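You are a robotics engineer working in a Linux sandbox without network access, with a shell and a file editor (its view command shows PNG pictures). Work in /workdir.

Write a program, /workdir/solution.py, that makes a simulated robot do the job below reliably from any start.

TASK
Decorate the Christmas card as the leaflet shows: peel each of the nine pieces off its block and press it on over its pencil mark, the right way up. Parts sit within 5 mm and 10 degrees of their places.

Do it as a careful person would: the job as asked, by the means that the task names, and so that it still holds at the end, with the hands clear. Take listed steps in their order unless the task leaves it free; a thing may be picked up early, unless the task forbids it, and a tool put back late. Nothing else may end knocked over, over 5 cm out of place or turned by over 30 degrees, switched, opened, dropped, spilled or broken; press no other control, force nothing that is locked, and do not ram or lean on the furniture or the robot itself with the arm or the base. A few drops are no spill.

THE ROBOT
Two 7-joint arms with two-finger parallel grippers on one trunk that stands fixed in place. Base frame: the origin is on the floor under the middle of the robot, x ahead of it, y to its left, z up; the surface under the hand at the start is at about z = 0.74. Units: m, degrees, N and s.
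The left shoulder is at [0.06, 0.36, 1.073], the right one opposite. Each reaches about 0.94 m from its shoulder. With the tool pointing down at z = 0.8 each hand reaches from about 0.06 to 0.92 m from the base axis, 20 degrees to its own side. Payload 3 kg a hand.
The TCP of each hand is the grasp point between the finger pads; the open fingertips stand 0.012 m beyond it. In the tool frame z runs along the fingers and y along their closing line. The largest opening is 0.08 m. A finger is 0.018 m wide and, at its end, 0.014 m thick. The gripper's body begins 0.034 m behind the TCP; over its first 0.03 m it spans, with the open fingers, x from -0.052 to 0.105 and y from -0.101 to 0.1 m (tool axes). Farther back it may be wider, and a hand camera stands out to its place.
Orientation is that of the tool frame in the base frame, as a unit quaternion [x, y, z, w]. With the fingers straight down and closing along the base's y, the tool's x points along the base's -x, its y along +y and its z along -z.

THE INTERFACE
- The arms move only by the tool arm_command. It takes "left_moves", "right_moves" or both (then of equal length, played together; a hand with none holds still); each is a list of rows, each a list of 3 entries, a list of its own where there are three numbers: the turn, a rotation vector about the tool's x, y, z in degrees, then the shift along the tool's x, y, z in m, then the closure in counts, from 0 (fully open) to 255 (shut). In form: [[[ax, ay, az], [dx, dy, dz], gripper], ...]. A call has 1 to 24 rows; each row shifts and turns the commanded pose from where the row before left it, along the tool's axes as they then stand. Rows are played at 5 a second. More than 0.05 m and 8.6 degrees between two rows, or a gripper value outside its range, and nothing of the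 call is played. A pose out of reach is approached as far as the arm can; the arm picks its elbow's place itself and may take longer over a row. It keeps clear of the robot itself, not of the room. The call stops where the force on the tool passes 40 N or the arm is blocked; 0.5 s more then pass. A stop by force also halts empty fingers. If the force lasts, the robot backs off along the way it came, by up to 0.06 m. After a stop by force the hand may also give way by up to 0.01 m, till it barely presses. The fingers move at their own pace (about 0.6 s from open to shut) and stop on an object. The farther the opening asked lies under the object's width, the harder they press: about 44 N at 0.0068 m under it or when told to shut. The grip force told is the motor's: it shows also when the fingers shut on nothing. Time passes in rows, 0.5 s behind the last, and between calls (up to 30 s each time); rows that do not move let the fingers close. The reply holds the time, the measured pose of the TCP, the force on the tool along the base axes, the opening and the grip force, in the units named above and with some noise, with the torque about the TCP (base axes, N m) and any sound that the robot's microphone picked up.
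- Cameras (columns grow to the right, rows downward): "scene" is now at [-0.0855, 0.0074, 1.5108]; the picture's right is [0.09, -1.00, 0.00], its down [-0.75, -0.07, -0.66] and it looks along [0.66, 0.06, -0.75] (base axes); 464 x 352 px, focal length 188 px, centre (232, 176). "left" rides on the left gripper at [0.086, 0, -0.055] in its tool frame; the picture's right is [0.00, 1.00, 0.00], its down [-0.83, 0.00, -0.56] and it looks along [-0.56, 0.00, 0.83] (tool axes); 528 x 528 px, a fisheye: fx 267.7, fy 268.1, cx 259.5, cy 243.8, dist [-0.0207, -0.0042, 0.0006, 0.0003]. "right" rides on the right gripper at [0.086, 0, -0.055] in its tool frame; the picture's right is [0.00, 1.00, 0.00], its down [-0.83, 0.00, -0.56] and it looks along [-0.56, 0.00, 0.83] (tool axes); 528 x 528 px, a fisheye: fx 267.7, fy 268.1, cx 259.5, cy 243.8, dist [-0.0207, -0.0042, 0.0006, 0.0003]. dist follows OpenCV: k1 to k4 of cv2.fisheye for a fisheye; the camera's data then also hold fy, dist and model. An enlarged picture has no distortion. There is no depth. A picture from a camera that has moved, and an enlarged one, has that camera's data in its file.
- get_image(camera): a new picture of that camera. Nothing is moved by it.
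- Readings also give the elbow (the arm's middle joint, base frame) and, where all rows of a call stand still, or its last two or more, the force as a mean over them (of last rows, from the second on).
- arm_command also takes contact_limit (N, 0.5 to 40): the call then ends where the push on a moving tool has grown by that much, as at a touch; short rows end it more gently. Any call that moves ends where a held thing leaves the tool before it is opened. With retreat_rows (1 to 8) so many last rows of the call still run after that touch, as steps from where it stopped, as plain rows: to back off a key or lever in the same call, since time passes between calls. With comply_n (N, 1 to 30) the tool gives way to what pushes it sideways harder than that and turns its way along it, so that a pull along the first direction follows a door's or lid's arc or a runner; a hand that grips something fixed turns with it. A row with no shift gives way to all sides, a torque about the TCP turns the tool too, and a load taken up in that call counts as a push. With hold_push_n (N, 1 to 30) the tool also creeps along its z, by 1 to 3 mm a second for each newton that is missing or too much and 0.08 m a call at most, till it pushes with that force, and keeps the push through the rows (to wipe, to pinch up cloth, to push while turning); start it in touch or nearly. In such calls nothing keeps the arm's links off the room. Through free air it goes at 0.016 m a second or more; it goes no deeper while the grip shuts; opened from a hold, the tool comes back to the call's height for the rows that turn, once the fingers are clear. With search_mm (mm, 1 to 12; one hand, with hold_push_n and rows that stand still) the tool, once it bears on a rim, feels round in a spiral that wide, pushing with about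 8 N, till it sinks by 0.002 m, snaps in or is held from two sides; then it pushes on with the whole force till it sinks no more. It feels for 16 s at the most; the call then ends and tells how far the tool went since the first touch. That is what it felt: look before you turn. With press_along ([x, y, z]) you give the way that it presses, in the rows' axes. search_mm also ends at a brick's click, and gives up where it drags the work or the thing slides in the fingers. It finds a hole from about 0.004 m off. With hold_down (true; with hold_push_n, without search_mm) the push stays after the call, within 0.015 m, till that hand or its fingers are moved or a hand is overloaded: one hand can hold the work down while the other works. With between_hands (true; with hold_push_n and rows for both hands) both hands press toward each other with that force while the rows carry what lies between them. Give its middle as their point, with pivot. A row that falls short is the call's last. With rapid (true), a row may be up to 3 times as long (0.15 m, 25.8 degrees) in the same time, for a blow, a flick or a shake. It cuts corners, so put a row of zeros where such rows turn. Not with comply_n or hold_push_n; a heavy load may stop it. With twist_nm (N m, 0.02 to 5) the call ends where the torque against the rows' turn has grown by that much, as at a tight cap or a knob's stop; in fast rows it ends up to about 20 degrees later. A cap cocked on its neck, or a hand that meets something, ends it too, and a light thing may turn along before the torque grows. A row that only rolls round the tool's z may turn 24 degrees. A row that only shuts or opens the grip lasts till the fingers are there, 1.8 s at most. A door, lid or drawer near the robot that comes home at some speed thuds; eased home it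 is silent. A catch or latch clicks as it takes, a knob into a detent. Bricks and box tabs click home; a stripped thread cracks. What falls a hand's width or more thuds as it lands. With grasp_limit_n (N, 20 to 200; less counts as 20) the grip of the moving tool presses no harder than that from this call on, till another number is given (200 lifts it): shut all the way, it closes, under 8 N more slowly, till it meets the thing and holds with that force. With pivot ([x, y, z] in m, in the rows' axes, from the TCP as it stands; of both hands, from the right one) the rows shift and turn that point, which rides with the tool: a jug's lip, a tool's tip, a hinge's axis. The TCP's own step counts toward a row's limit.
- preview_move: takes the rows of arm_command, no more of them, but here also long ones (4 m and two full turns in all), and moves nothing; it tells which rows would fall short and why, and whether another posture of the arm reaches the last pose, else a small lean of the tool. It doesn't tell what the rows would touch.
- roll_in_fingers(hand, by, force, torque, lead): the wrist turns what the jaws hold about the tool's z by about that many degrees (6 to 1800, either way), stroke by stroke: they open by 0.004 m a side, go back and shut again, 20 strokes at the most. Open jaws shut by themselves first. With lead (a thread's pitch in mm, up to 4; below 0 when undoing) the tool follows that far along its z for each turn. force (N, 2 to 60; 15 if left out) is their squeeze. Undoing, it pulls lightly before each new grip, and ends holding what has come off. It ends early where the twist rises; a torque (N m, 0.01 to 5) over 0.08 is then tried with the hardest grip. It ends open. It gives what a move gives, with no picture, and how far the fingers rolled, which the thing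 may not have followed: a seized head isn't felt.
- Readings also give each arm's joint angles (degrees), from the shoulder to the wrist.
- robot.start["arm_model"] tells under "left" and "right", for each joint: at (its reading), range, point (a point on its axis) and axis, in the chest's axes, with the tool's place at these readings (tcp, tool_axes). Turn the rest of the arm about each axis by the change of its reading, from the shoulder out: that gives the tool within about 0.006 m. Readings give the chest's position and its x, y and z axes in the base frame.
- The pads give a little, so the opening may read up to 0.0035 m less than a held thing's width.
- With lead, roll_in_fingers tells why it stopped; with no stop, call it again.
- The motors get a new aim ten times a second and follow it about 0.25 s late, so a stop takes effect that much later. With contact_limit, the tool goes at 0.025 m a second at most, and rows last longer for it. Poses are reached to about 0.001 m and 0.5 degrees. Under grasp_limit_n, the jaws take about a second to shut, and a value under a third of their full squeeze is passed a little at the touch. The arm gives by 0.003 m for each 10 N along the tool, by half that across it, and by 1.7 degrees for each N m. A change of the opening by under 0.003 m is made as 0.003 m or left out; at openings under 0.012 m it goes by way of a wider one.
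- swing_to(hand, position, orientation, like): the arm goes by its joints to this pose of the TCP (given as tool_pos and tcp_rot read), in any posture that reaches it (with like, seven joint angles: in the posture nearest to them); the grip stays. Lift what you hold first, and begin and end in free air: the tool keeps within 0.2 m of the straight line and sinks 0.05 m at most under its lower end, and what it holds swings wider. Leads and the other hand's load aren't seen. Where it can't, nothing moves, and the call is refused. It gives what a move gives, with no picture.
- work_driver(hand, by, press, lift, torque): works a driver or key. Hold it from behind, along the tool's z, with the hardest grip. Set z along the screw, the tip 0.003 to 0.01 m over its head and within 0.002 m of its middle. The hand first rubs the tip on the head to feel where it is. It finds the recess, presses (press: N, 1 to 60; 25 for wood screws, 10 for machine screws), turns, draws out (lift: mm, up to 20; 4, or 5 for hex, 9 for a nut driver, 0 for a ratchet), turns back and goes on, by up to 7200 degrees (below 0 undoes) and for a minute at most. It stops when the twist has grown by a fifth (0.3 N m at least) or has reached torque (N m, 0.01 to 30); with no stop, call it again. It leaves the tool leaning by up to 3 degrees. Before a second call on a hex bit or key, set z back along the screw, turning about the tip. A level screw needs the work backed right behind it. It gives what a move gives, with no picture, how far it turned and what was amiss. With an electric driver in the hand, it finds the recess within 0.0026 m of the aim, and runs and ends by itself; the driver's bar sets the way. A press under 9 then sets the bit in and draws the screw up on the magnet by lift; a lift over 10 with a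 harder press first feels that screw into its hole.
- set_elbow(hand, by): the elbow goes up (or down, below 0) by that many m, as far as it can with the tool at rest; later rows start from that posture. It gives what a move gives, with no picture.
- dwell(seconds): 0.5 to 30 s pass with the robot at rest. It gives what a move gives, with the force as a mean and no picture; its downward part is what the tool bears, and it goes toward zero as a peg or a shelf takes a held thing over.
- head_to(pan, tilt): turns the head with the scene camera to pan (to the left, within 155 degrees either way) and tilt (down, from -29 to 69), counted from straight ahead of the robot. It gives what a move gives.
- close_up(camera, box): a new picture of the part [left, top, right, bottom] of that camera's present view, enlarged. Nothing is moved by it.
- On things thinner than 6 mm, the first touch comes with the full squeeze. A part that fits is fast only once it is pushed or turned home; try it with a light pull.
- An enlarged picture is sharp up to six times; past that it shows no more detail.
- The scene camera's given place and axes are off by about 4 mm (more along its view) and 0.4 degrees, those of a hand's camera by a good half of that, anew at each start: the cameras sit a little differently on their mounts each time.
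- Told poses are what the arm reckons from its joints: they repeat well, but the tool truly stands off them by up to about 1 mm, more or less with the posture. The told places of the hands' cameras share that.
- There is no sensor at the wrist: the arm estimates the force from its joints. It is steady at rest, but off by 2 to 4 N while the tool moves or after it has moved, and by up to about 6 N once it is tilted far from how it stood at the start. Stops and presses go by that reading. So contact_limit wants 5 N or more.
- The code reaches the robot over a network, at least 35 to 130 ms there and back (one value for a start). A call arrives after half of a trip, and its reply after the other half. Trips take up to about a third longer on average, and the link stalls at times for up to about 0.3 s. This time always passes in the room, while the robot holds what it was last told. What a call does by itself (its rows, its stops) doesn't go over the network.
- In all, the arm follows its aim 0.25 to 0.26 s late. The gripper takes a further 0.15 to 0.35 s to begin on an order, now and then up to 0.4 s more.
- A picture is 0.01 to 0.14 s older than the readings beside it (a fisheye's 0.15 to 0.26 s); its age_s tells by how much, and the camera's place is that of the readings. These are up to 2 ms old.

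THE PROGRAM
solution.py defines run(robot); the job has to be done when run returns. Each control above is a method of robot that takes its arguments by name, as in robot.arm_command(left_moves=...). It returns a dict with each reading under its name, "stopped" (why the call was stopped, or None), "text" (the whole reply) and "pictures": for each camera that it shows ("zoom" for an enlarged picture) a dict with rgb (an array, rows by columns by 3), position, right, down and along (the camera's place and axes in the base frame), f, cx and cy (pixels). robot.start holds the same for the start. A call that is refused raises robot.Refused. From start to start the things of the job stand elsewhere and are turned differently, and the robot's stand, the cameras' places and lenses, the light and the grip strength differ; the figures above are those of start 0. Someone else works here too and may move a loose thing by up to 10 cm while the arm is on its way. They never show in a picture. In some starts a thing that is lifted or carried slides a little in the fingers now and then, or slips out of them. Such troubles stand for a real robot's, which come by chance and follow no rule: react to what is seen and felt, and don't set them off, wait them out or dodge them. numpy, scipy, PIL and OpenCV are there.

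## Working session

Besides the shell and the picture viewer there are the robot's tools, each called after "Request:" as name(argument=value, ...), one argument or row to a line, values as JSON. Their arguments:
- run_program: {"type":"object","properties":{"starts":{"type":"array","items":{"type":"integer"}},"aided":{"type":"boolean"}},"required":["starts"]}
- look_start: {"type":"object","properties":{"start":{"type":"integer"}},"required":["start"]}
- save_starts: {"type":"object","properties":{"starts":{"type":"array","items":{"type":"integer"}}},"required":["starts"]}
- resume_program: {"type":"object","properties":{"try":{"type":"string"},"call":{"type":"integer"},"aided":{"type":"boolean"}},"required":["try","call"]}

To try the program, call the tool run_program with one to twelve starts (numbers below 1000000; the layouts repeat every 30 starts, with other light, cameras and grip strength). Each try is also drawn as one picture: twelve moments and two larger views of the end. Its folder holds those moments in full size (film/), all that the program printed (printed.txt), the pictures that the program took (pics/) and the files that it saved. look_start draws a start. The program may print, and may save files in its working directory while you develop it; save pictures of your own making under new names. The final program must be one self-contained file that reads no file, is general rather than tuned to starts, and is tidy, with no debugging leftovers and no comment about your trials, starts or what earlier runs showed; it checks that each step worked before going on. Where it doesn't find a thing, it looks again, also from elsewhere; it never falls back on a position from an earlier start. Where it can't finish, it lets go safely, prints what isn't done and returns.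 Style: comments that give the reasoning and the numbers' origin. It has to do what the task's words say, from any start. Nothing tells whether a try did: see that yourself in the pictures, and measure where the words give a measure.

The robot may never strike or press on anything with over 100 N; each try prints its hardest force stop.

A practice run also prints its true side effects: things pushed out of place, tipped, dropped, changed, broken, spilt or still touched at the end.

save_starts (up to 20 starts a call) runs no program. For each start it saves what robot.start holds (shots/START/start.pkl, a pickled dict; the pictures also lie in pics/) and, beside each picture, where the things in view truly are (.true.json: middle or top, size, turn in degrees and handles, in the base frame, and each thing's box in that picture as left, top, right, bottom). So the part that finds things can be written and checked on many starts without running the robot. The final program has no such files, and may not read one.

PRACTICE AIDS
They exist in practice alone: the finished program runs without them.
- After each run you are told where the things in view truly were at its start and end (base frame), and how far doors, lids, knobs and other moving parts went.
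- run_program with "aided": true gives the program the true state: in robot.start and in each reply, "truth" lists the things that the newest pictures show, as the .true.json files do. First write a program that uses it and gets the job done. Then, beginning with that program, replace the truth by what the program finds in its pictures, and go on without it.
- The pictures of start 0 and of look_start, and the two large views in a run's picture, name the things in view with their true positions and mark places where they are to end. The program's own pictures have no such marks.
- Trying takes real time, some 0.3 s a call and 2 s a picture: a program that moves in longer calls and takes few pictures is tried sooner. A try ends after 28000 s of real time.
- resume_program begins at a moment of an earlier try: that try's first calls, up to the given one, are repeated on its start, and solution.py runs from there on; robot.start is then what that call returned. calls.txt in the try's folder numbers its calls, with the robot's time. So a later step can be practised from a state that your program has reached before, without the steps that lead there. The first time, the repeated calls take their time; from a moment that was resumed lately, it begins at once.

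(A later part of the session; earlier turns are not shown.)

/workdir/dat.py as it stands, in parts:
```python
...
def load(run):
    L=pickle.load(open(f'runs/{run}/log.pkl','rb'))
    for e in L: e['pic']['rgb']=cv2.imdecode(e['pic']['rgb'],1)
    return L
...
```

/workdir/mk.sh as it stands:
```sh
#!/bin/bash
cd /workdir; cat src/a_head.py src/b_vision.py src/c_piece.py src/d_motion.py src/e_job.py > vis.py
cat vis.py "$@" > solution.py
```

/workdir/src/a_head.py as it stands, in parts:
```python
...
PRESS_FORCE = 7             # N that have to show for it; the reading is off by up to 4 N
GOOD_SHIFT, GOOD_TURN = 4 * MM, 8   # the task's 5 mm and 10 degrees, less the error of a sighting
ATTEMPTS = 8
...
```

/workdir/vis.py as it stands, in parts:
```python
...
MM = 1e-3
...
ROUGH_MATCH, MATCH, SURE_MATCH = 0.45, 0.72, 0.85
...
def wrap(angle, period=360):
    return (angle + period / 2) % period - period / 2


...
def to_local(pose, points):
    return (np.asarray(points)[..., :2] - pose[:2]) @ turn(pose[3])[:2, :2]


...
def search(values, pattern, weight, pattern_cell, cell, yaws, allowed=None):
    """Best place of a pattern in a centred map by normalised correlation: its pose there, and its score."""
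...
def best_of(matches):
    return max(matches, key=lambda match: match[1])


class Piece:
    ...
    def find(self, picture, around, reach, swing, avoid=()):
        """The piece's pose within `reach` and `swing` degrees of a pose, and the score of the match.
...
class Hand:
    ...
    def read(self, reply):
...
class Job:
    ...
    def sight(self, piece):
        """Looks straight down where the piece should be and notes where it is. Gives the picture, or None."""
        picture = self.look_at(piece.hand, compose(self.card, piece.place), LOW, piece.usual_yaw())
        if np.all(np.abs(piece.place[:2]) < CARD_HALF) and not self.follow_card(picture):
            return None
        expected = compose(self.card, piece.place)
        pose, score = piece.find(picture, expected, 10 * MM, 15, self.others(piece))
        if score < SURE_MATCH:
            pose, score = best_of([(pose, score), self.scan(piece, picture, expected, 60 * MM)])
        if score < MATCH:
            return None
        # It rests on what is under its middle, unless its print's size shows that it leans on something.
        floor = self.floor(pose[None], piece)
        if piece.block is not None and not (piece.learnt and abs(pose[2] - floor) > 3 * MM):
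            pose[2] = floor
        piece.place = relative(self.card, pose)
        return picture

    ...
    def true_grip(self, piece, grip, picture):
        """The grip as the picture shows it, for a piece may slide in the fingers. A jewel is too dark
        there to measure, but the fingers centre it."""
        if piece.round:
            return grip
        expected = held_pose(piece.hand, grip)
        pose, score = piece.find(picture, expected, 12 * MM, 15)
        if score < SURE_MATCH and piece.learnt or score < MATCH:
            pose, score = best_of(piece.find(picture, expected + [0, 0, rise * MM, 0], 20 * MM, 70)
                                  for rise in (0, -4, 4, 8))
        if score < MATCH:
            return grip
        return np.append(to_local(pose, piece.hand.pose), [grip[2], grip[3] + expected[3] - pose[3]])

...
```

```bash
cd /workdir; cat > rep.py <<'E'
import sys,re,glob
for d in sorted(sum((glob.glob(f'runs/{a}_start*') for a in sys.argv[1:]),[]),key=lambda d:(d[:8],int(d.split('start')[1]))):
    L=open(d+'/log.txt').read().split('\n'); cur=None; out=[]; picks=0; res=[]
    for l in L:
        if '==  ' in l: cur=l.split('==  ')[1].split(' (')[0]; picks=0; ev=[]
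        if '  grip (' in l: picks+=1; 
        if cur and ('!!' in l): ev.append(l.split('!!')[1].split('(')[0].strip().replace(cur,'').strip())
        if cur and 'true_grip' in l:
            v=[float(x) for x in l.split('(')[1].rstrip(')').split()]
            if abs(v[0])>1.5 or abs(v[1])>1.5 or abs(v[3])>3: ev.append(f'slide{v}')
        if 'RESULT' in l:
            m=re.search(r'(True|False) (.*)',l); v=[float(x) for x in m[2].strip('()').split()] if m[2]!='None' else [99]*4
            res.append((v[0]**2+v[1]**2)**.5)
            if picks!=1 or ev or m[1]!='True' or res[-1]>2.8: out.append(f'{cur}: picks {picks} {ev} {m[1]} {m[2]}')
    elb=[float(m[1]) for l in L for m in [re.search(r'elb (-?[\d.]+)',l)] if m]
    print(d,'elb',min(elb),'end',L[-2].split()[0],*['\n     '+o for o in out])
E
python rep.py 029
```

```text
runs/029_start5 elb -0.41 end 218.7 
     fir twig: picks 1 ['slide[1.9, -0.2, 0.0, 0.4]'] True (2.0 0.5 0.0 1.9) 
     large pine cone: picks 1 ['slide[-0.2, 0.3, 0.0, 7.4]'] True (0.2 -0.4 0.0 -0.1) 
     gold jewel: picks 1 [] True (1.6 -2.8 0.0 0.0)
runs/029_start8 elb -0.37 end 216.8 
     fir twig: picks 1 ['slide[1.7, -0.5, 0.0, 0.2]'] True (1.6 1.2 0.0 2.1)
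runs/029_start9 elb -0.34 end 224.2 
     fir twig: picks 1 ['slide[1.6, 0.4, 0.0, -0.9]'] True (0.7 2.2 0.0 2.1) 
     ribbon bow: picks 2 ['slide[4.6, 0.2, 0.0, -1.5]'] True (-0.9 -0.8 0.0 0.1)
runs/029_start10 elb -0.38 end 230.2 
     large pine cone: picks 2 ['MISSED carry', 'slide[-1.4, -1.7, 0.0, 2.4]'] True (-0.6 -1.8 0.0 -1.3) 
     small pine cone: picks 2 ['MISSED carry', 'slide[1.9, -0.3, 0.0, -0.6]'] True (0.6 -1.1 0.0 0.0)
runs/029_start11 elb -0.4 end 232.1 
     ribbon bow: picks 2 ['slide[4.8, 0.2, 0.0, -0.2]'] True (0.0 -0.7 0.0 -0.6)
runs/029_start12 elb -0.43 end 213.6
runs/029_start13 elb -0.42 end 236.9 
     fir twig: picks 1 ['slide[2.0, 0.3, 0.0, -0.2]'] True (2.4 0.9 0.0 2.2) 
     ribbon bow: picks 3 ['slide[5.8, -0.1, 0.0, -0.1]', 'slide[5.1, 0.2, 0.0, -0.9]'] True (0.3 -0.7 0.0 -0.4)
runs/029_start14 elb -0.3 end 216.9 
     fir twig: picks 1 ['slide[1.8, 0.4, 0.0, -0.0]'] True (1.4 1.0 0.0 2.1) 
     small pine cone: picks 1 ['slide[-1.5, 0.1, 0.0, 10.9]'] True (-0.7 -1.7 0.0 -0.3) 
     gold jewel: picks 2 ['MISSED carry'] True (1.2 -0.9 0.0 0.0)
```

```bash
cd /workdir; sed -n '/==  ribbon bow/,/RESULT ribbon/p' runs/029_start13/log.txt | grep -v '   play' | cut -c1-200; for s in 5 8 9 10 11 12 14; do echo $s; sed -n '/==  ribbon bow/,/RESULT ribbon/p' runs/029_start$s/log.txt | grep -B2 true_grip | grep -v follow| cut -c1-200; done; cat t8.py; cat dat.py
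```

```text
 143.9 ==  ribbon bow (-101.2 179.5 -2.0 -10.3) (-37.8 35.8 0.0 0.0)
 146.7   find ribbon bow #32 10 15 -> (-100.4 179.9 -2.0 -10.8) 0.97 0.03s TRUE (-100.2 179.9 -5.8 -10.2) tilt 0
 146.7  grip (3.0 0.0 5.0 -0.0) open 54.0 width 40.0
 153.2   follow #33 True (509.2 60.4 764.8 -0.3)
 153.2   find ribbon bow #33 12 15 -> (-38.3 35.0 15.5 0.5) 0.72 0.03s TRUE (-37.4 34.4 11.2 1.3) tilt 0
 153.2   find ribbon bow #33 20 70 -> (-38.3 35.0 15.5 0.5) 0.72 0.08s TRUE (-37.4 34.4 11.2 1.3) tilt 0
 153.2   find ribbon bow #33 20 70 -> (-34.1 35.1 11.5 1.0) 0.66 0.08s TRUE (-37.4 34.4 11.2 1.3) tilt 0
 153.2   find ribbon bow #33 20 70 -> (-42.8 34.9 19.5 0.4) 0.74 0.08s TRUE (-37.4 34.4 11.2 1.3) tilt 0
 153.2   find ribbon bow #33 20 70 -> (-47.0 34.9 23.5 1.3) 0.7 0.07s TRUE (-37.4 34.4 11.2 1.3) tilt 0
 153.2  true_grip (5.8 -0.1 0.0 -0.1)
 160.5   follow #34 True (510.2 60.1 764.8 -0.3)
 160.5   find ribbon bow #34 10 15 -> (-32.5 36.2 0.0 -0.4) 0.96 0.03s TRUE (-33.4 35.7 -3.8 0.3) tilt 0
 160.5  grip (3.0 0.0 5.0 0.0) open 54.0 width 40.0
 166.1   follow #35 True (509.3 59.9 764.8 -0.3)
 166.1   find ribbon bow #35 12 15 -> (-38.1 35.7 16.4 1.3) 0.71 0.03s TRUE (-37.5 35.9 12.2 1.3) tilt 1
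 166.1   find ribbon bow #35 20 70 -> (-38.1 35.7 16.4 1.3) 0.71 0.08s TRUE (-37.5 35.9 12.2 1.3) tilt 1
 166.1   find ribbon bow #35 20 70 -> (-34.1 36.0 12.4 1.4) 0.66 0.07s TRUE (-37.5 35.9 12.2 1.3) tilt 1
 166.1   find ribbon bow #35 20 70 -> (-42.2 35.6 20.4 1.1) 0.73 0.07s TRUE (-37.5 35.9 12.2 1.3) tilt 1
 166.1   find ribbon bow #35 20 70 -> (-46.9 35.3 24.4 0.7) 0.69 0.07s TRUE (-37.5 35.9 12.2 1.3) tilt 1
 166.1  true_grip (5.1 0.2 0.0 -0.9)
 173.6   follow #36 True (509.6 60.5 764.8 -0.5)
 173.6   find ribbon bow #36 10 15 -> (-33.1 35.5 0.0 -0.2) 0.96 0.03s TRUE (-33.9 35.2 -3.8 0.5) tilt 0
 173.6  grip (3.0 0.0 5.0 -0.0) open 54.0 width 40.0
 179.2   follow #37 True (509.6 60.1 764.8 -0.5)
 179.2   find ribbon bow #37 12 15 -> (-38.7 36.6 15.4 -0.3) 0.73 0.02s TRUE (-37.9 36.6 12.2 -0.5) tilt 0
 179.2  true_grip (0.7 -0.2 0.0 -0.1)
 185.8   follow #38 True (510.5 60.2 764.8 -0.4)
 185.8   find ribbon bow #38 10 15 -> (-37.4 35.1 0.0 -0.4) 0.96 0.03s TRUE (-37.7 34.5 -3.8 0.4) tilt 0
 185.8 RESULT ribbon bow True (0.3 -0.7 0.0 -0.4)
5
 158.6   find ribbon bow #33 12 15 -> (-36.9 35.2 15.8 0.2) 0.79 0.03s TRUE (-36.2 34.8 10.6 0.9) tilt 0
 158.6  true_grip (-0.3 -0.3 0.0 0.0)
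8
 156.0   find ribbon bow #33 12 15 -> (-38.8 34.7 17.0 0.5) 0.78 0.03s TRUE (-38.4 34.5 14.6 -0.1) tilt 0
 156.0  true_grip (0.5 -0.3 0.0 -0.7)
9
 152.2   find ribbon bow #33 20 70 -> (-42.4 35.5 20.8 1.2) 0.73 0.08s TRUE (-39.2 35.6 19.0 -0.1) tilt 0
 152.2   find ribbon bow #33 20 70 -> (-46.8 35.1 24.8 0.6) 0.68 0.08s TRUE (-39.2 35.6 19.0 -0.1) tilt 0
 152.2  true_grip (4.6 0.2 0.0 -1.5)
--
 165.0   find ribbon bow #35 20 70 -> (-42.8 36.0 20.1 1.4) 0.7 0.07s TRUE (-38.2 36.4 16.0 0.9) tilt 0
 165.0   find ribbon bow #35 20 70 -> (-47.6 35.4 24.1 0.1) 0.66 0.07s TRUE (-38.2 36.4 16.0 0.9) tilt 0
 165.0  true_grip (0.0 0.0 0.0 0.0)
10
 171.7   find ribbon bow #35 12 15 -> (-36.8 38.2 14.8 2.9) 0.78 0.03s TRUE (-38.2 36.8 12.7 1.7) tilt 0
 171.7  true_grip (-0.1 -1.1 0.0 -2.7)
11
 157.7   find ribbon bow #33 20 70 -> (-44.3 34.8 20.9 1.0) 0.73 0.07s TRUE (-40.2 34.6 19.2 2.0) tilt 1
 157.7   find ribbon bow #33 20 70 -> (-48.6 34.9 24.9 1.8) 0.69 0.07s TRUE (-40.2 34.6 19.2 2.0) tilt 1
 157.7  true_grip (4.8 0.2 0.0 -0.2)
--
 170.9   find ribbon bow #35 20 70 -> (-44.5 36.9 19.5 0.8) 0.71 0.07s TRUE (-39.9 36.4 17.2 1.1) tilt 1
 170.9   find ribbon bow #35 20 70 -> (-48.8 37.0 23.5 1.7) 0.65 0.08s TRUE (-39.9 36.4 17.2 1.1) tilt 1
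 170.9  true_grip (0.0 0.0 0.0 0.0)
12
 155.6   find ribbon bow #33 12 15 -> (-36.9 35.2 15.3 -1.7) 0.82 0.04s TRUE (-37.4 35.6 13.6 0.9) tilt 0
 155.6  true_grip (0.2 0.9 0.0 1.9)
14
 152.4   find ribbon bow #33 12 15 -> (-39.0 36.6 15.7 0.5) 0.78 0.03s TRUE (-39.9 36.3 12.7 -1.1) tilt 1
 152.4  true_grip (0.9 0.3 0.0 -1.3)
from vis import *; from dat import *; import re,sys
np.set_printoptions(precision=1,suppress=True,linewidth=200)
def runinfo(run):
    T=open(f'runs/{run}/log.txt').read(); C={}
    for m in re.finditer(r'CALIB (\w+) \((.*?)\) tip \S+ mount \[(.*?)\] \[(.*?)\] \[(.*?)\]',T):
        v=[np.array(g.split(),float) for g in m.groups()[1:]]
        C[m[1]]=(v[0]*[MM,MM,MM,1],np.r_[v[1]*MM,np.radians(v[2])],v[3])
    return T,C,load(run)
def pic(L,C,i):
    e=L[i]; return Picture(e['pic'],e['last'][e['hand']+'_grip_width'],*C[e['hand']][1:])
if __name__=='__main__':
  ims=[]
  for run in sys.argv[1:]:
    T,C,L=runinfo(run)
    for m in re.finditer(r'follow #(\d+) (\w+)',T):
        i=int(m[1]); p=pic(L,C,i); card=C[L[i]['hand']][0]
        if p.origin[2]>0.86 : continue
        pts,n,ex=border_points(p,card,3*MM); good=np.abs(border_misses(card,pts,n))<2*MM
        f=fit_card(p,card)
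        print(run[4:],i,m[2],np.abs(n[good]).sum(0),np.abs(ex).sum(0),None if f is None else (f-card)*[1e3,1e3,1e3,1],end=' | ')
        if m[2]=='False':
            rgb,seen=p.top_view(card,(0.11,0.09),0.4*MM); a=(np.clip(rgb,0,255)*np.where(seen,1,0.6)[...,None]).astype(np.uint8).copy()
            for reach,col in ((12*MM,(0,255,0)),):
              for q in to_local(card,border_points(p,card,reach)[0]): cv2.circle(a,(int(q[1]/0.4e-3+a.shape[1]//2),int(q[0]/0.4e-3+a.shape[0]//2)),2,col,-1)
            ims.append(a[::-1,::-1])
    print()
  if ims: sheet(ims,4)
import pickle,numpy as np,cv2
def load(run):
    L=pickle.load(open(f'runs/{run}/log.pkl','rb'))
    for e in L: e['pic']['rgb']=cv2.imdecode(e['pic']['rgb'],1)
    return L
def sheet(ims,n,name='v/a.png',size=None):
    ims=[i if i.ndim==3 else np.dstack([i]*3) for i in ims]
    if size: ims=[cv2.resize(i,(size,size),interpolation=cv2.INTER_AREA) for i in ims]
    H=max(i.shape[0] for i in ims);W=max(i.shape[1] for i in ims)
    ims=[np.pad(i,((0,H-i.shape[0]),(0,W-i.shape[1]),(0,0))) for i in ims]
    while len(ims)%n: ims.append(ims[0]*0)
    cv2.imwrite(name,np.vstack([np.hstack(ims[i:i+n]) for i in range(0,len(ims),n)])[...,::-1].astype(np.uint8))
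```

```bash
cd /workdir; python - <<'E'
s=open('src/e_job.py').read()
old=s[s.index("        if score < SURE_MATCH and piece.learnt or score < MATCH:"):s.index("        return np.append(to_local(pose, piece.hand.pose)")]
new='''        if score < SURE_MATCH:
            # A print's size tells how high it hangs; the bow's colour does not.
            pose, score = best_of(piece.find(picture, expected + [0, 0, rise * MM, 0], 20 * MM, 70)
                                  for rise in ((0, -4, 4, 8) if piece.learnt else (0,)))
        if score < (MATCH if piece.learnt else ROUGH_MATCH):    # the fingers hide much of the bow
            return grip
'''
s=s.replace(old,new)
open('src/e_job.py','w').write(s)
E
cat > err.py <<'E'
import sys,re,glob,pickle,numpy as np
from vis import *
T={'fir twig':[(30,40)],'holly garland':[(-68,0)],'large pine cone':[(8,-4)],'small pine cone':[(61,-2)],'greeting strip':[(-37,-24)],'ribbon bow':[(-38,36)],'red jewel':[(62,-42),(-4,-43)],'gold jewel':[(30,-45)]}
E={k:[] for k in T}; A={k:[] for k in T}
for d in sum((glob.glob(f'runs/{a}_start*') for a in sys.argv[1:]),[]):
    L=pickle.load(open(d+'/log.pkl','rb')); i=None
    for l in open(d+'/log.txt'):
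        m=re.search(r'find .* #(\d+)',l)
        if m: i=int(m[1])
        m=re.search(r'RESULT (.*) True \((.*)\)',l)
        if m and L[i]['truth']:
            tr=L[i]['truth']; c=[t for t in tr if t['name']=='card blank']
            if not c: continue
            c=np.array([*c[0]['centre'],c[0]['yaw']+90]); 
            offs=[np.append(to_local(c,np.array(t['centre']))/MM-g,wrap(t['yaw']+90-c[3])) for t in tr if t['name'].endswith(m[1]) for g in T[m[1]]]
            o=min(offs,key=lambda o:np.hypot(*o[:2])); me=np.array(m[2].split(),float)[[0,1,3]]
            E[m[1]].append(me-o); A[m[1]].append(o)
np.set_printoptions(precision=1,suppress=True)
for k in T:
    e=np.array(E[k]); a=np.array(A[k]); print(f'{k:16}',len(e),'meas-true mean',e.mean(0),'sd',e.std(0),'| true mean',a.mean(0),'sd',a.std(0),'max',np.hypot(a[:,0],a[:,1]).max().round(1),np.abs(a[:,2]).max().round(1))
print(c)
E
python err.py 029
```

```text
fir twig         8 meas-true mean [0.2 0.1 0.1] sd [0.6 0.3 0.3] | true mean [1.4 0.8 1.9] sd [0.7 0.7 0.3] max 2.2 2.0
holly garland    8 meas-true mean [-0.2 -0.1  0. ] sd [0.4 0.3 0.2] | true mean [ 0.8 -0.  -0.1] sd [0.4 0.7 0.3] max 1.4 1.0
large pine cone  8 meas-true mean [-0.2  0.4 -0. ] sd [0.4 0.4 0.4] | true mean [ 0.4 -0.5  0.1] sd [0.7 0.7 0.6] max 2.2 1.0
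small pine cone  8 meas-true mean [-0.4  0.2  0.8] sd [0.3 0.4 0.7] | true mean [ 0.4 -1.5 -0.8] sd [0.7 0.7 0.8] max 2.8 2.0
greeting strip   8 meas-true mean [-0.2 -0.1 -0. ] sd [0.4 0.5 0.5] | true mean [ 0.1 -0.  -0.1] sd [0.8 0.7 0.3] max 2.2 1.0
ribbon bow       8 meas-true mean [ 0.5  0.  -0.7] sd [0.4 0.3 0.2] | true mean [-0.6 -0.6  0.2] sd [0.5 0.9 1. ] max 2.2 2.0
red jewel        16 meas-true mean [ 0.3 -0.1 -0.6] sd [0.8 0.5 0.7] | true mean [-0.1 -0.3  0.6] sd [0.7 0.8 0.7] max 2.0 2.0
gold jewel       8 meas-true mean [-0.2  0.3  1.8] sd [0.4 0.3 4.7] | true mean [ 0.5 -0.9 -1.8] sd [1.  1.4 4.7] max 3.6 14.0
[ 0.5 -0.   0.8  0. ]
```

```bash
cd /workdir; for s in 5 8 9 10 11 12 13 14; do sed -n '/==  fir twig/,/RESULT fir/p' runs/029_start$s/log.txt | grep -E 'find|true_grip|RESULT' | cut -c1-200; done
```

```text
  64.8   find fir twig #17 10 15 -> (30.0 215.4 -2.7 0.1) 0.98 0.06s TRUE (30.1 215.2 -7.4 0.1) tilt 0
  71.9   find fir twig #18 12 15 -> (27.4 40.3 16.6 1.6) 0.96 0.07s TRUE (28.5 41.0 9.6 1.2) tilt 1
  71.9  true_grip (1.9 -0.2 0.0 0.4)
  78.9   find fir twig #19 10 15 -> (31.9 40.3 0.1 1.9) 0.96 0.06s TRUE (31.8 40.6 -5.4 2.0) tilt 0
  78.9 RESULT fir twig True (2.0 0.5 0.0 1.9)
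  64.4   find fir twig #17 10 15 -> (31.4 215.4 -2.1 0.1) 0.99 0.06s TRUE (31.1 214.9 -4.4 -0.2) tilt 0
  71.2   find fir twig #18 12 15 -> (27.4 40.6 16.1 1.7) 0.96 0.06s TRUE (29.0 40.4 12.6 1.0) tilt 1
  71.2  true_grip (1.7 -0.5 0.0 0.2)
  77.6   find fir twig #19 10 15 -> (31.3 41.1 1.0 2.1) 0.97 0.06s TRUE (30.8 41.1 -2.4 1.9) tilt 0
  77.6 RESULT fir twig True (1.6 1.2 0.0 2.1)
  62.6   find fir twig #17 10 15 -> (30.6 213.8 -1.8 0.3) 0.99 0.06s TRUE (30.3 214.3 -1.0 -0.3) tilt 0
  69.4   find fir twig #18 12 15 -> (28.1 39.4 16.2 2.5) 0.96 0.07s TRUE (29.0 39.7 16.0 1.5) tilt 2
  69.4  true_grip (1.6 0.4 0.0 -0.9)
  76.0   find fir twig #19 10 15 -> (30.6 42.0 0.7 2.1) 0.97 0.06s TRUE (30.6 42.8 1.0 1.7) tilt 0
  76.0 RESULT fir twig True (0.7 2.2 0.0 2.1)
  63.1   find fir twig #17 10 15 -> (27.3 215.9 -2.1 0.1) 0.99 0.07s TRUE (27.3 214.5 -4.3 0.4) tilt 0
  70.1   find fir twig #18 12 15 -> (28.5 41.0 17.2 2.4) 0.96 0.07s TRUE (29.1 39.7 13.7 2.8) tilt 0
  70.1  true_grip (1.5 -0.9 0.0 0.1)
  76.8   find fir twig #19 10 15 -> (31.7 39.6 0.3 1.7) 0.97 0.07s TRUE (31.1 38.7 -2.3 2.6) tilt 0
  76.8 RESULT fir twig True (1.9 -0.4 0.0 1.7)
  64.0   find fir twig #17 10 15 -> (26.1 216.2 -2.1 0.3) 0.99 0.07s TRUE (25.7 215.3 0.2 1.1) tilt 0
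  71.2   find fir twig #18 12 15 -> (29.8 40.4 16.4 1.9) 0.94 0.07s TRUE (30.4 40.5 17.2 2.3) tilt 2
  71.2  true_grip (1.2 -0.1 0.0 0.4)
  78.0   find fir twig #19 10 15 -> (31.3 40.4 0.5 1.7) 0.96 0.07s TRUE (30.7 39.6 2.2 2.0) tilt 0
  78.0 RESULT fir twig True (1.5 0.5 0.0 1.7)
  64.2   find fir twig #17 10 15 -> (30.2 215.0 -1.9 0.1) 0.98 0.07s TRUE (30.6 215.0 -3.4 0.0) tilt 0
  71.0   find fir twig #18 12 15 -> (28.1 40.4 17.1 2.1) 0.96 0.07s TRUE (29.2 40.7 14.6 2.1) tilt 0
  71.0  true_grip (0.9 -0.1 0.0 -0.4)
  77.8   find fir twig #19 10 15 -> (31.0 41.0 0.3 2.0) 0.96 0.06s TRUE (32.0 40.9 -1.4 2.1) tilt 0
  77.8 RESULT fir twig True (1.1 1.2 0.0 2.0)
  63.2   find fir twig #17 10 15 -> (28.9 215.1 -2.0 0.3) 0.98 0.07s TRUE (29.2 214.9 -5.8 0.3) tilt 0
  70.0   find fir twig #18 12 15 -> (27.9 40.5 16.7 2.3) 0.96 0.06s TRUE (30.0 40.6 12.2 2.5) tilt 0
  70.0  true_grip (2.0 0.3 0.0 -0.2)
  76.6   find fir twig #19 10 15 -> (32.1 40.6 0.3 2.2) 0.97 0.06s TRUE (32.3 40.8 -3.8 2.3) tilt 0
  76.6 RESULT fir twig True (2.4 0.9 0.0 2.2)
  63.1   find fir twig #17 10 15 -> (31.0 214.9 -2.1 0.2) 0.99 0.06s TRUE (31.1 215.3 -4.3 -0.2) tilt 0
  69.7   find fir twig #18 12 15 -> (27.5 40.2 17.9 2.1) 0.95 0.06s TRUE (29.1 40.6 14.7 2.0) tilt 0
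  69.7  true_grip (1.8 0.4 0.0 -0.0)
  76.4   find fir twig #19 10 15 -> (31.3 40.9 -0.0 2.1) 0.96 0.06s TRUE (31.0 40.7 -2.3 1.9) tilt 0
  76.4 RESULT fir twig True (1.4 1.0 0.0 2.1)
```

```bash
cd /workdir; sed -i 's/^GOOD_SHIFT, GOOD_TURN = 4 \* MM, 8   #/GOOD_SHIFT, GOOD_TURN = 3.5 * MM, 7     #/' src/a_head.py; grep GOOD_SHIFT src/a_head.py; ./mk.sh dev.py
```

```text
GOOD_SHIFT, GOOD_TURN = 3.5 * MM, 7     # the task's 5 mm and 10 degrees, less the error of a sighting
```

Request:
run_program(
  starts=[15,16,17,18,19,20,21,22,23,24,25,26],
  aided=true,
)

```text
start 15: the program ran to its end; ended at 213 s after 146 calls; force stops 0; side effects: none; picture: runs/030_start15/film.png
truly, at the start (base frame, m): fir twig middle [0.49, 0.275, 0.761], turned -90.0 degrees; holly garland middle [0.365, -0.125, 0.761], turned -90.0 degrees; large pine cone middle [0.52, 0.205, 0.761], turned -110.0 degrees; small pine cone middle [0.43, 0.205, 0.761], turned -65.0 degrees; greeting strip middle [0.43, -0.125, 0.761], turned -84.0 degrees; wired ribbon bow middle [0.36, 0.24, 0.764], turned -100.0 degrees; red jewel middle [0.505, -0.125, 0.762], turned -90.0 degrees; gold jewel middle [0.505, -0.08, 0.762], turned -90.0 degrees; red jewel middle [0.505, -0.17, 0.762], turned -90.0 degrees; leaflet middle [0.743, 0.117, 0.873], turned -98.0 degrees; card blank middle [0.46, 0.06, 0.76], turned -90.0 degrees; teal project board middle [0.45, 0.06, 0.751], turned -90.0 degrees
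truly, at the end (base frame, m): fir twig middle [0.491, 0.102, 0.763], turned -88.0 degrees; holly garland middle [0.393, 0.061, 0.763], turned -90.0 degrees; large pine cone middle [0.469, 0.056, 0.763], turned -90.0 degrees; small pine cone middle [0.522, 0.056, 0.763], turned -90.0 degrees; greeting strip middle [0.424, 0.036, 0.763], turned -90.0 degrees; wired ribbon bow middle [0.422, 0.095, 0.766], turned -92.0 degrees; red jewel middle [0.458, 0.015, 0.764], turned -90.0 degrees; gold jewel middle [0.492, 0.013, 0.764], turned -90.0 degrees; red jewel middle [0.523, 0.017, 0.764], turned -90.0 degrees; card blank middle [0.461, 0.06, 0.76], turned -90.0 degrees; leaflet middle [0.743, 0.117, 0.873], turned -98.0 degrees; teal project board middle [0.45, 0.06, 0.751], turned -90.0 degrees; folded red t-shirt middle [0.445, 0.755, 0.771], turned -89.0 degrees; folded red t-shirt middle [0.455, 0.76, 0.75], turned -91.0 degrees
All nine pieces are on their marks.

start 16: the program ran to its end; ended at 241 s after 171 calls; force stops 0; side effects: none; picture: runs/030_start16/film.png
truly, at the start (base frame, m): fir twig middle [0.64, 0.275, 0.761], turned -90.0 degrees; holly garland middle [0.515, -0.125, 0.761], turned -90.0 degrees; large pine cone middle [0.67, 0.205, 0.761], turned -110.0 degrees; small pine cone middle [0.58, 0.205, 0.761], turned -65.0 degrees; greeting strip middle [0.58, -0.125, 0.761], turned -84.0 degrees; wired ribbon bow middle [0.51, 0.24, 0.764], turned -100.0 degrees; red jewel middle [0.655, -0.125, 0.762], turned -90.0 degrees; gold jewel middle [0.655, -0.08, 0.762], turned -90.0 degrees; red jewel middle [0.655, -0.17, 0.762], turned -90.0 degrees; card blank middle [0.61, 0.06, 0.76], turned -90.0 degrees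; teal project board middle [0.6, 0.06, 0.751], turned -90.0 degrees; leaflet middle [0.877, 0.096, 0.873], turned -86.0 degrees
truly, at the end (base frame, m): fir twig middle [0.64, 0.102, 0.763], turned -88.0 degrees; holly garland middle [0.543, 0.061, 0.763], turned -90.0 degrees; large pine cone middle [0.618, 0.057, 0.763], turned -90.0 degrees; small pine cone middle [0.671, 0.057, 0.763], turned -91.0 degrees; greeting strip middle [0.573, 0.038, 0.763], turned -92.0 degrees; wired ribbon bow middle [0.545, 0.16, 0.762], turned -94.0 degrees; red jewel middle [0.606, 0.016, 0.764], turned -91.0 degrees; gold jewel middle [0.639, 0.015, 0.764], turned -90.0 degrees; red jewel middle [0.672, 0.017, 0.764], turned -90.0 degrees; card blank middle [0.61, 0.061, 0.76], turned -90.0 degrees; teal project board middle [0.6, 0.06, 0.751], turned -90.0 degrees; leaflet middle [0.877, 0.096, 0.873], turned -86.0 degrees; folded red t-shirt middle [0.595, 0.756, 0.771], turned -89.0 degrees; folded red t-shirt middle [0.605, 0.76, 0.75], turned -91.0 degrees
Not done: ribbon bow

start 17: the program ran to its end; ended at 225 s after 146 calls; force stops 0; side effects: none; picture: runs/030_start17/film.png
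truly, at the start (base frame, m): fir twig middle [0.49, 0.225, 0.761], turned -90.0 degrees; holly garland middle [0.365, -0.175, 0.761], turned -90.0 degrees; large pine cone middle [0.52, 0.155, 0.761], turned -110.0 degrees; small pine cone middle [0.43, 0.155, 0.761], turned -65.0 degrees; greeting strip middle [0.43, -0.175, 0.761], turned -84.0 degrees; wired ribbon bow middle [0.36, 0.19, 0.764], turned -100.0 degrees; red jewel middle [0.505, -0.175, 0.762], turned -90.0 degrees; gold jewel middle [0.505, -0.13, 0.762], turned -90.0 degrees; red jewel middle [0.505, -0.22, 0.762], turned -90.0 degrees; leaflet middle [0.755, 0.062, 0.873], turned -85.0 degrees; card blank middle [0.46, 0.01, 0.76], turned -90.0 degrees; teal project board middle [0.45, 0.01, 0.751], turned -90.0 degrees
truly, at the end (base frame, m): fir twig middle [0.492, 0.051, 0.763], turned -88.0 degrees; holly garland middle [0.391, 0.01, 0.763], turned -90.0 degrees; large pine cone middle [0.468, 0.008, 0.763], turned -90.0 degrees; small pine cone middle [0.521, 0.006, 0.763], turned -91.0 degrees; greeting strip middle [0.424, -0.014, 0.763], turned -91.0 degrees; wired ribbon bow middle [0.421, 0.045, 0.766], turned -92.0 degrees; red jewel middle [0.455, -0.034, 0.764], turned -90.0 degrees; gold jewel middle [0.488, -0.037, 0.764], turned -90.0 degrees; red jewel middle [0.52, -0.033, 0.764], turned -90.0 degrees; card blank middle [0.46, 0.01, 0.76], turned -90.0 degrees; teal project board middle [0.45, 0.01, 0.751], turned -90.0 degrees; leaflet middle [0.755, 0.062, 0.873], turned -85.0 degrees; folded red t-shirt middle [0.445, 0.705, 0.771], turned -89.0 degrees; folded red t-shirt middle [0.455, 0.71, 0.75], turned -91.0 degrees
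All nine pieces are on their marks.

start 18: the program ran to its end; ended at 220 s after 152 calls; force stops 0; side effects: none; picture: runs/030_start18/film.png
truly, at the start (base frame, m): fir twig middle [0.64, 0.275, 0.761], turned -90.0 degrees; holly garland middle [0.515, -0.125, 0.761], turned -90.0 degrees; large pine cone middle [0.67, 0.205, 0.761], turned -110.0 degrees; small pine cone middle [0.58, 0.205, 0.761], turned -65.0 degrees; greeting strip middle [0.58, -0.125, 0.761], turned -84.0 degrees; wired ribbon bow middle [0.51, 0.24, 0.764], turned -100.0 degrees; red jewel middle [0.655, -0.125, 0.762], turned -90.0 degrees; gold jewel middle [0.655, -0.08, 0.762], turned -90.0 degrees; red jewel middle [0.655, -0.17, 0.762], turned -90.0 degrees; card blank middle [0.61, 0.06, 0.76], turned -90.0 degrees; teal project board middle [0.6, 0.06, 0.751], turned -90.0 degrees; leaflet middle [0.889, 0.04, 0.873], turned -96.0 degrees
truly, at the end (base frame, m): fir twig middle [0.641, 0.1, 0.763], turned -89.0 degrees; holly garland middle [0.542, 0.06, 0.763], turned -90.0 degrees; large pine cone middle [0.617, 0.058, 0.763], turned -88.0 degrees; small pine cone middle [0.672, 0.057, 0.763], turned -91.0 degrees; greeting strip middle [0.573, 0.037, 0.763], turned -91.0 degrees; wired ribbon bow middle [0.571, 0.096, 0.766], turned -90.0 degrees; red jewel middle [0.605, 0.019, 0.764], turned -90.0 degrees; gold jewel middle [0.638, 0.016, 0.764], turned -89.0 degrees; red jewel middle [0.671, 0.018, 0.764], turned -90.0 degrees; card blank middle [0.61, 0.06, 0.76], turned -90.0 degrees; teal project board middle [0.6, 0.06, 0.751], turned -90.0 degrees; leaflet middle [0.889, 0.04, 0.873], turned -96.0 degrees; folded red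 t-shirt middle [0.595, 0.756, 0.771], turned -89.0 degrees; folded red t-shirt middle [0.605, 0.76, 0.75], turned -91.0 degrees
All nine pieces are on their marks.

start 19: the program ran to its end; ended at 216 s after 147 calls; force stops 0; side effects: none; picture: runs/030_start19/film.png
truly, at the start (base frame, m): fir twig middle [0.59, 0.125, 0.761], turned -90.0 degrees; holly garland middle [0.465, -0.275, 0.761], turned -90.0 degrees; large pine cone middle [0.62, 0.055, 0.761], turned -110.0 degrees; small pine cone middle [0.53, 0.055, 0.761], turned -65.0 degrees; greeting strip middle [0.53, -0.275, 0.761], turned -84.0 degrees; wired ribbon bow middle [0.46, 0.09, 0.764], turned -100.0 degrees; red jewel middle [0.605, -0.275, 0.762], turned -90.0 degrees; gold jewel middle [0.605, -0.23, 0.762], turned -90.0 degrees; red jewel middle [0.605, -0.32, 0.762], turned -90.0 degrees; leaflet middle [0.848, -0.065, 0.873], turned -83.0 degrees; card blank middle [0.56, -0.09, 0.76], turned -90.0 degrees; teal project board middle [0.55, -0.09, 0.751], turned -90.0 degrees
truly, at the end (base frame, m): fir twig middle [0.592, -0.049, 0.763], turned -88.0 degrees; holly garland middle [0.492, -0.088, 0.763], turned -90.0 degrees; large pine cone middle [0.568, -0.09, 0.763], turned -90.0 degrees; small pine cone middle [0.622, -0.093, 0.763], turned -91.0 degrees; greeting strip middle [0.525, -0.114, 0.763], turned -90.0 degrees; wired ribbon bow middle [0.523, -0.054, 0.766], turned -91.0 degrees; red jewel middle [0.557, -0.135, 0.764], turned -90.0 degrees; gold jewel middle [0.591, -0.135, 0.764], turned -89.0 degrees; red jewel middle [0.624, -0.131, 0.764], turned -89.0 degrees; card blank middle [0.561, -0.089, 0.76], turned -90.0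 degrees; teal project board middle [0.55, -0.09, 0.751], turned -90.0 degrees; leaflet middle [0.848, -0.065, 0.873], turned -83.0 degrees; folded red t-shirt middle [0.545, 0.606, 0.771], turned -89.0 degrees; folded red t-shirt middle [0.555, 0.61, 0.75], turned -91.0 degrees
All nine pieces are on their marks.

start 20: the program ran to its end; ended at 209 s after 146 calls; force stops 0; side effects: none; picture: runs/030_start20/film.png
truly, at the start (base frame, m): fir twig middle [0.64, 0.275, 0.761], turned -90.0 degrees; holly garland middle [0.515, -0.125, 0.761], turned -90.0 degrees; large pine cone middle [0.67, 0.205, 0.761], turned -110.0 degrees; small pine cone middle [0.58, 0.205, 0.761], turned -65.0 degrees; greeting strip middle [0.58, -0.125, 0.761], turned -84.0 degrees; wired ribbon bow middle [0.51, 0.24, 0.764], turned -100.0 degrees; red jewel middle [0.655, -0.125, 0.762], turned -90.0 degrees; gold jewel middle [0.655, -0.08, 0.762], turned -90.0 degrees; red jewel middle [0.655, -0.17, 0.762], turned -90.0 degrees; card blank middle [0.61, 0.06, 0.76], turned -90.0 degrees; teal project board middle [0.6, 0.06, 0.751], turned -90.0 degrees
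truly, at the end (base frame, m): fir twig middle [0.641, 0.101, 0.763], turned -88.0 degrees; holly garland middle [0.542, 0.062, 0.763], turned -91.0 degrees; large pine cone middle [0.618, 0.057, 0.763], turned -90.0 degrees; small pine cone middle [0.671, 0.057, 0.763], turned -91.0 degrees; greeting strip middle [0.573, 0.037, 0.763], turned -89.0 degrees; wired ribbon bow middle [0.573, 0.097, 0.766], turned -90.0 degrees; red jewel middle [0.606, 0.019, 0.764], turned -89.0 degrees; gold jewel middle [0.64, 0.018, 0.764], turned -90.0 degrees; red jewel middle [0.672, 0.019, 0.764], turned -89.0 degrees; card blank middle [0.61, 0.061, 0.76], turned -90.0 degrees; teal project board middle [0.6, 0.06, 0.751], turned -90.0 degrees; leaflet middle [0.901, 0.08, 0.873], turned -97.0 degrees; folded red t-shirt middle [0.595, 0.756, 0.771], turned -89.0 degrees; folded red t-shirt middle [0.605, 0.76, 0.75], turned -91.0 degrees
All nine pieces are on their marks.

start 21: the program ran to its end; ended at 219 s after 152 calls; force stops 0; side effects: none; picture: runs/030_start21/film.png
truly, at the start (base frame, m): fir twig middle [0.54, 0.225, 0.761], turned -90.0 degrees; holly garland middle [0.415, -0.175, 0.761], turned -90.0 degrees; large pine cone middle [0.57, 0.155, 0.761], turned -110.0 degrees; small pine cone middle [0.48, 0.155, 0.761], turned -65.0 degrees; greeting strip middle [0.48, -0.175, 0.761], turned -84.0 degrees; wired ribbon bow middle [0.41, 0.19, 0.764], turned -100.0 degrees; red jewel middle [0.555, -0.175, 0.762], turned -90.0 degrees; gold jewel middle [0.555, -0.13, 0.762], turned -90.0 degrees; red jewel middle [0.555, -0.22, 0.762], turned -90.0 degrees; card blank middle [0.51, 0.01, 0.76], turned -90.0 degrees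; teal project board middle [0.5, 0.01, 0.751], turned -90.0 degrees; leaflet middle [0.781, 0.024, 0.873], turned -97.0 degrees
truly, at the end (base frame, m): fir twig middle [0.542, 0.052, 0.763], turned -88.0 degrees; holly garland middle [0.444, 0.01, 0.763], turned -90.0 degrees; large pine cone middle [0.518, 0.007, 0.763], turned -89.0 degrees; small pine cone middle [0.572, 0.008, 0.763], turned -90.0 degrees; greeting strip middle [0.474, -0.013, 0.763], turned -90.0 degrees; wired ribbon bow middle [0.472, 0.046, 0.766], turned -90.0 degrees; red jewel middle [0.574, -0.031, 0.764], turned -89.0 degrees; gold jewel middle [0.543, -0.036, 0.764], turned -104.0 degrees; red jewel middle [0.507, -0.033, 0.764], turned -90.0 degrees; card blank middle [0.51, 0.011, 0.76], turned -90.0 degrees; teal project board middle [0.501, 0.01, 0.751], turned -90.0 degrees; leaflet middle [0.781, 0.024, 0.873], turned -97.0 degrees; folded red t-shirt middle [0.495, 0.706, 0.771], turned -89.0 degrees; folded red t-shirt middle [0.505, 0.71, 0.75], turned -91.0 degrees
All nine pieces are on their marks.

start 22: the program ran to its end; ended at 239 s after 158 calls; force stops 0; side effects: none; picture: runs/030_start22/film.png
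truly, at the start (base frame, m): fir twig middle [0.49, 0.225, 0.761], turned -90.0 degrees; holly garland middle [0.365, -0.175, 0.761], turned -90.0 degrees; large pine cone middle [0.52, 0.155, 0.761], turned -110.0 degrees; small pine cone middle [0.43, 0.155, 0.761], turned -65.0 degrees; greeting strip middle [0.43, -0.175, 0.761], turned -84.0 degrees; wired ribbon bow middle [0.36, 0.19, 0.764], turned -100.0 degrees; red jewel middle [0.505, -0.175, 0.762], turned -90.0 degrees; gold jewel middle [0.505, -0.13, 0.762], turned -90.0 degrees; red jewel middle [0.505, -0.22, 0.762], turned -90.0 degrees; leaflet middle [0.739, 0.048, 0.873], turned -89.0 degrees; card blank middle [0.46, 0.01, 0.76], turned -90.0 degrees; teal project board middle [0.45, 0.01, 0.751], turned -90.0 degrees
truly, at the end (base frame, m): fir twig middle [0.49, 0.052, 0.763], turned -88.0 degrees; holly garland middle [0.391, 0.011, 0.763], turned -90.0 degrees; large pine cone middle [0.468, 0.008, 0.763], turned -90.0 degrees; small pine cone middle [0.521, 0.008, 0.763], turned -90.0 degrees; greeting strip middle [0.423, -0.014, 0.763], turned -90.0 degrees; wired ribbon bow middle [0.422, 0.048, 0.766], turned -87.0 degrees; red jewel middle [0.455, -0.034, 0.764], turned -90.0 degrees; gold jewel middle [0.489, -0.034, 0.764], turned -90.0 degrees; red jewel middle [0.52, -0.031, 0.764], turned -89.0 degrees; card blank middle [0.459, 0.011, 0.76], turned -90.0 degrees; teal project board middle [0.449, 0.011, 0.751], turned -90.0 degrees; leaflet middle [0.739, 0.048, 0.873], turned -89.0 degrees; folded red t-shirt middle [0.445, 0.705, 0.771], turned -89.0 degrees; folded red t-shirt middle [0.455, 0.71, 0.75], turned -91.0 degrees
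All nine pieces are on their marks.

start 23: the program ran to its end; ended at 214 s after 146 calls; force stops 0; side effects: none; picture: runs/030_start23/film.png
truly, at the start (base frame, m): fir twig middle [0.59, 0.175, 0.761], turned -90.0 degrees; holly garland middle [0.465, -0.225, 0.761], turned -90.0 degrees; large pine cone middle [0.62, 0.105, 0.761], turned -110.0 degrees; small pine cone middle [0.53, 0.105, 0.761], turned -65.0 degrees; greeting strip middle [0.53, -0.225, 0.761], turned -84.0 degrees; wired ribbon bow middle [0.46, 0.14, 0.764], turned -100.0 degrees; red jewel middle [0.605, -0.225, 0.762], turned -90.0 degrees; gold jewel middle [0.605, -0.18, 0.762], turned -90.0 degrees; red jewel middle [0.605, -0.27, 0.762], turned -90.0 degrees; card blank middle [0.56, -0.04, 0.76], turned -90.0 degrees; leaflet middle [0.83, -0.023, 0.873], turned -97.0 degrees; teal project board middle [0.55, -0.04, 0.751], turned -90.0 degrees
truly, at the end (base frame, m): fir twig middle [0.594, 0.002, 0.763], turned -88.0 degrees; holly garland middle [0.493, -0.04, 0.763], turned -90.0 degrees; large pine cone middle [0.569, -0.043, 0.763], turned -90.0 degrees; small pine cone middle [0.623, -0.043, 0.763], turned -91.0 degrees; greeting strip middle [0.525, -0.063, 0.763], turned -90.0 degrees; wired ribbon bow middle [0.523, -0.003, 0.766], turned -89.0 degrees; red jewel middle [0.559, -0.083, 0.764], turned -90.0 degrees; gold jewel middle [0.592, -0.084, 0.764], turned -90.0 degrees; red jewel middle [0.624, -0.083, 0.764], turned -90.0 degrees; card blank middle [0.561, -0.039, 0.76], turned -90.0 degrees; teal project board middle [0.551, -0.04, 0.751], turned -90.0 degrees; leaflet middle [0.83, -0.023, 0.873], turned -97.0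 degrees; folded red t-shirt middle [0.545, 0.656, 0.771], turned -89.0 degrees; folded red t-shirt middle [0.555, 0.66, 0.75], turned -91.0 degrees
All nine pieces are on their marks.

start 24: the program ran to its end; ended at 219 s after 146 calls; force stops 0; side effects: none; picture: runs/030_start24/film.png
truly, at the start (base frame, m): fir twig middle [0.49, 0.275, 0.761], turned -90.0 degrees; holly garland middle [0.365, -0.125, 0.761], turned -90.0 degrees; large pine cone middle [0.52, 0.205, 0.761], turned -110.0 degrees; small pine cone middle [0.43, 0.205, 0.761], turned -65.0 degrees; greeting strip middle [0.43, -0.125, 0.761], turned -84.0 degrees; wired ribbon bow middle [0.36, 0.24, 0.764], turned -100.0 degrees; red jewel middle [0.505, -0.125, 0.762], turned -90.0 degrees; gold jewel middle [0.505, -0.08, 0.762], turned -90.0 degrees; red jewel middle [0.505, -0.17, 0.762], turned -90.0 degrees; leaflet middle [0.749, 0.111, 0.873], turned -84.0 degrees; card blank middle [0.46, 0.06, 0.76], turned -90.0 degrees; teal project board middle [0.45, 0.06, 0.751], turned -90.0 degrees
truly, at the end (base frame, m): fir twig middle [0.492, 0.101, 0.763], turned -88.0 degrees; holly garland middle [0.392, 0.06, 0.763], turned -90.0 degrees; large pine cone middle [0.469, 0.055, 0.763], turned -89.0 degrees; small pine cone middle [0.522, 0.057, 0.763], turned -91.0 degrees; greeting strip middle [0.423, 0.036, 0.763], turned -90.0 degrees; wired ribbon bow middle [0.422, 0.096, 0.766], turned -93.0 degrees; red jewel middle [0.457, 0.015, 0.764], turned -90.0 degrees; gold jewel middle [0.49, 0.014, 0.764], turned -90.0 degrees; red jewel middle [0.521, 0.017, 0.764], turned -90.0 degrees; card blank middle [0.46, 0.06, 0.76], turned -90.0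 degrees; teal project board middle [0.45, 0.06, 0.751], turned -90.0 degrees; leaflet middle [0.749, 0.111, 0.873], turned -84.0 degrees; folded red t-shirt middle [0.445, 0.755, 0.771], turned -89.0 degrees; folded red t-shirt middle [0.455, 0.76, 0.75], turned -91.0 degrees
All nine pieces are on their marks.

start 25: the program ran to its end; ended at 224 s after 146 calls; force stops 0; side effects: none; picture: runs/030_start25/film.png
truly, at the start (base frame, m): fir twig middle [0.64, 0.225, 0.761], turned -90.0 degrees; holly garland middle [0.515, -0.175, 0.761], turned -90.0 degrees; large pine cone middle [0.67, 0.155, 0.761], turned -110.0 degrees; small pine cone middle [0.58, 0.155, 0.761], turned -65.0 degrees; greeting strip middle [0.58, -0.175, 0.761], turned -84.0 degrees; wired ribbon bow middle [0.51, 0.19, 0.764], turned -100.0 degrees; red jewel middle [0.655, -0.175, 0.762], turned -90.0 degrees; gold jewel middle [0.655, -0.13, 0.762], turned -90.0 degrees; red jewel middle [0.655, -0.22, 0.762], turned -90.0 degrees; card blank middle [0.61, 0.01, 0.76], turned -90.0 degrees; teal project board middle [0.6, 0.01, 0.751], turned -90.0 degrees; leaflet middle [0.89, -0.016, 0.873], turned -95.0 degrees
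truly, at the end (base frame, m): fir twig middle [0.642, 0.052, 0.763], turned -88.0 degrees; holly garland middle [0.542, 0.012, 0.763], turned -90.0 degrees; large pine cone middle [0.618, 0.007, 0.763], turned -90.0 degrees; small pine cone middle [0.672, 0.006, 0.763], turned -90.0 degrees; greeting strip middle [0.572, -0.013, 0.763], turned -90.0 degrees; wired ribbon bow middle [0.57, 0.047, 0.766], turned -91.0 degrees; red jewel middle [0.606, -0.032, 0.764], turned -90.0 degrees; gold jewel middle [0.64, -0.035, 0.764], turned -90.0 degrees; red jewel middle [0.67, -0.031, 0.764], turned -90.0 degrees; card blank middle [0.609, 0.011, 0.76], turned -90.0 degrees; teal project board middle [0.599, 0.01, 0.751], turned -90.0 degrees; leaflet middle [0.89, -0.016, 0.873], turned -95.0 degrees; folded red t-shirt middle [0.595, 0.706, 0.771], turned -89.0 degrees; folded red t-shirt middle [0.605, 0.71, 0.75], turned -91.0 degrees
All nine pieces are on their marks.

start 26: the program ran to its end; ended at 210 s after 146 calls; force stops 0; side effects: none; picture: runs/030_start26/film.png
truly, at the start (base frame, m): fir twig middle [0.59, 0.275, 0.761], turned -90.0 degrees; holly garland middle [0.465, -0.125, 0.761], turned -90.0 degrees; large pine cone middle [0.62, 0.205, 0.761], turned -110.0 degrees; small pine cone middle [0.53, 0.205, 0.761], turned -65.0 degrees; greeting strip middle [0.53, -0.125, 0.761], turned -84.0 degrees; wired ribbon bow middle [0.46, 0.24, 0.764], turned -100.0 degrees; red jewel middle [0.605, -0.125, 0.762], turned -90.0 degrees; gold jewel middle [0.605, -0.08, 0.762], turned -90.0 degrees; red jewel middle [0.605, -0.17, 0.762], turned -90.0 degrees; card blank middle [0.56, 0.06, 0.76], turned -90.0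 degrees; teal project board middle [0.55, 0.06, 0.751], turned -90.0 degrees; leaflet middle [0.839, 0.021, 0.873], turned -88.0 degrees
truly, at the end (base frame, m): fir twig middle [0.592, 0.101, 0.763], turned -88.0 degrees; holly garland middle [0.492, 0.06, 0.763], turned -90.0 degrees; large pine cone middle [0.569, 0.056, 0.763], turned -94.0 degrees; small pine cone middle [0.622, 0.057, 0.763], turned -91.0 degrees; greeting strip middle [0.524, 0.037, 0.763], turned -91.0 degrees; wired ribbon bow middle [0.522, 0.096, 0.766], turned -91.0 degrees; red jewel middle [0.557, 0.015, 0.764], turned -91.0 degrees; gold jewel middle [0.591, 0.014, 0.764], turned -90.0 degrees; red jewel middle [0.621, 0.018, 0.764], turned -90.0 degrees; card blank middle [0.561, 0.06, 0.76], turned -90.0 degrees; teal project board middle [0.55, 0.06, 0.751], turned -90.0 degrees; leaflet middle [0.839, 0.021, 0.873], turned -88.0 degrees; folded red t-shirt middle [0.545, 0.756, 0.771], turned -89.0 degrees; folded red t-shirt middle [0.555, 0.76, 0.75], turned -91.0 degrees
All nine pieces are on their marks.
```

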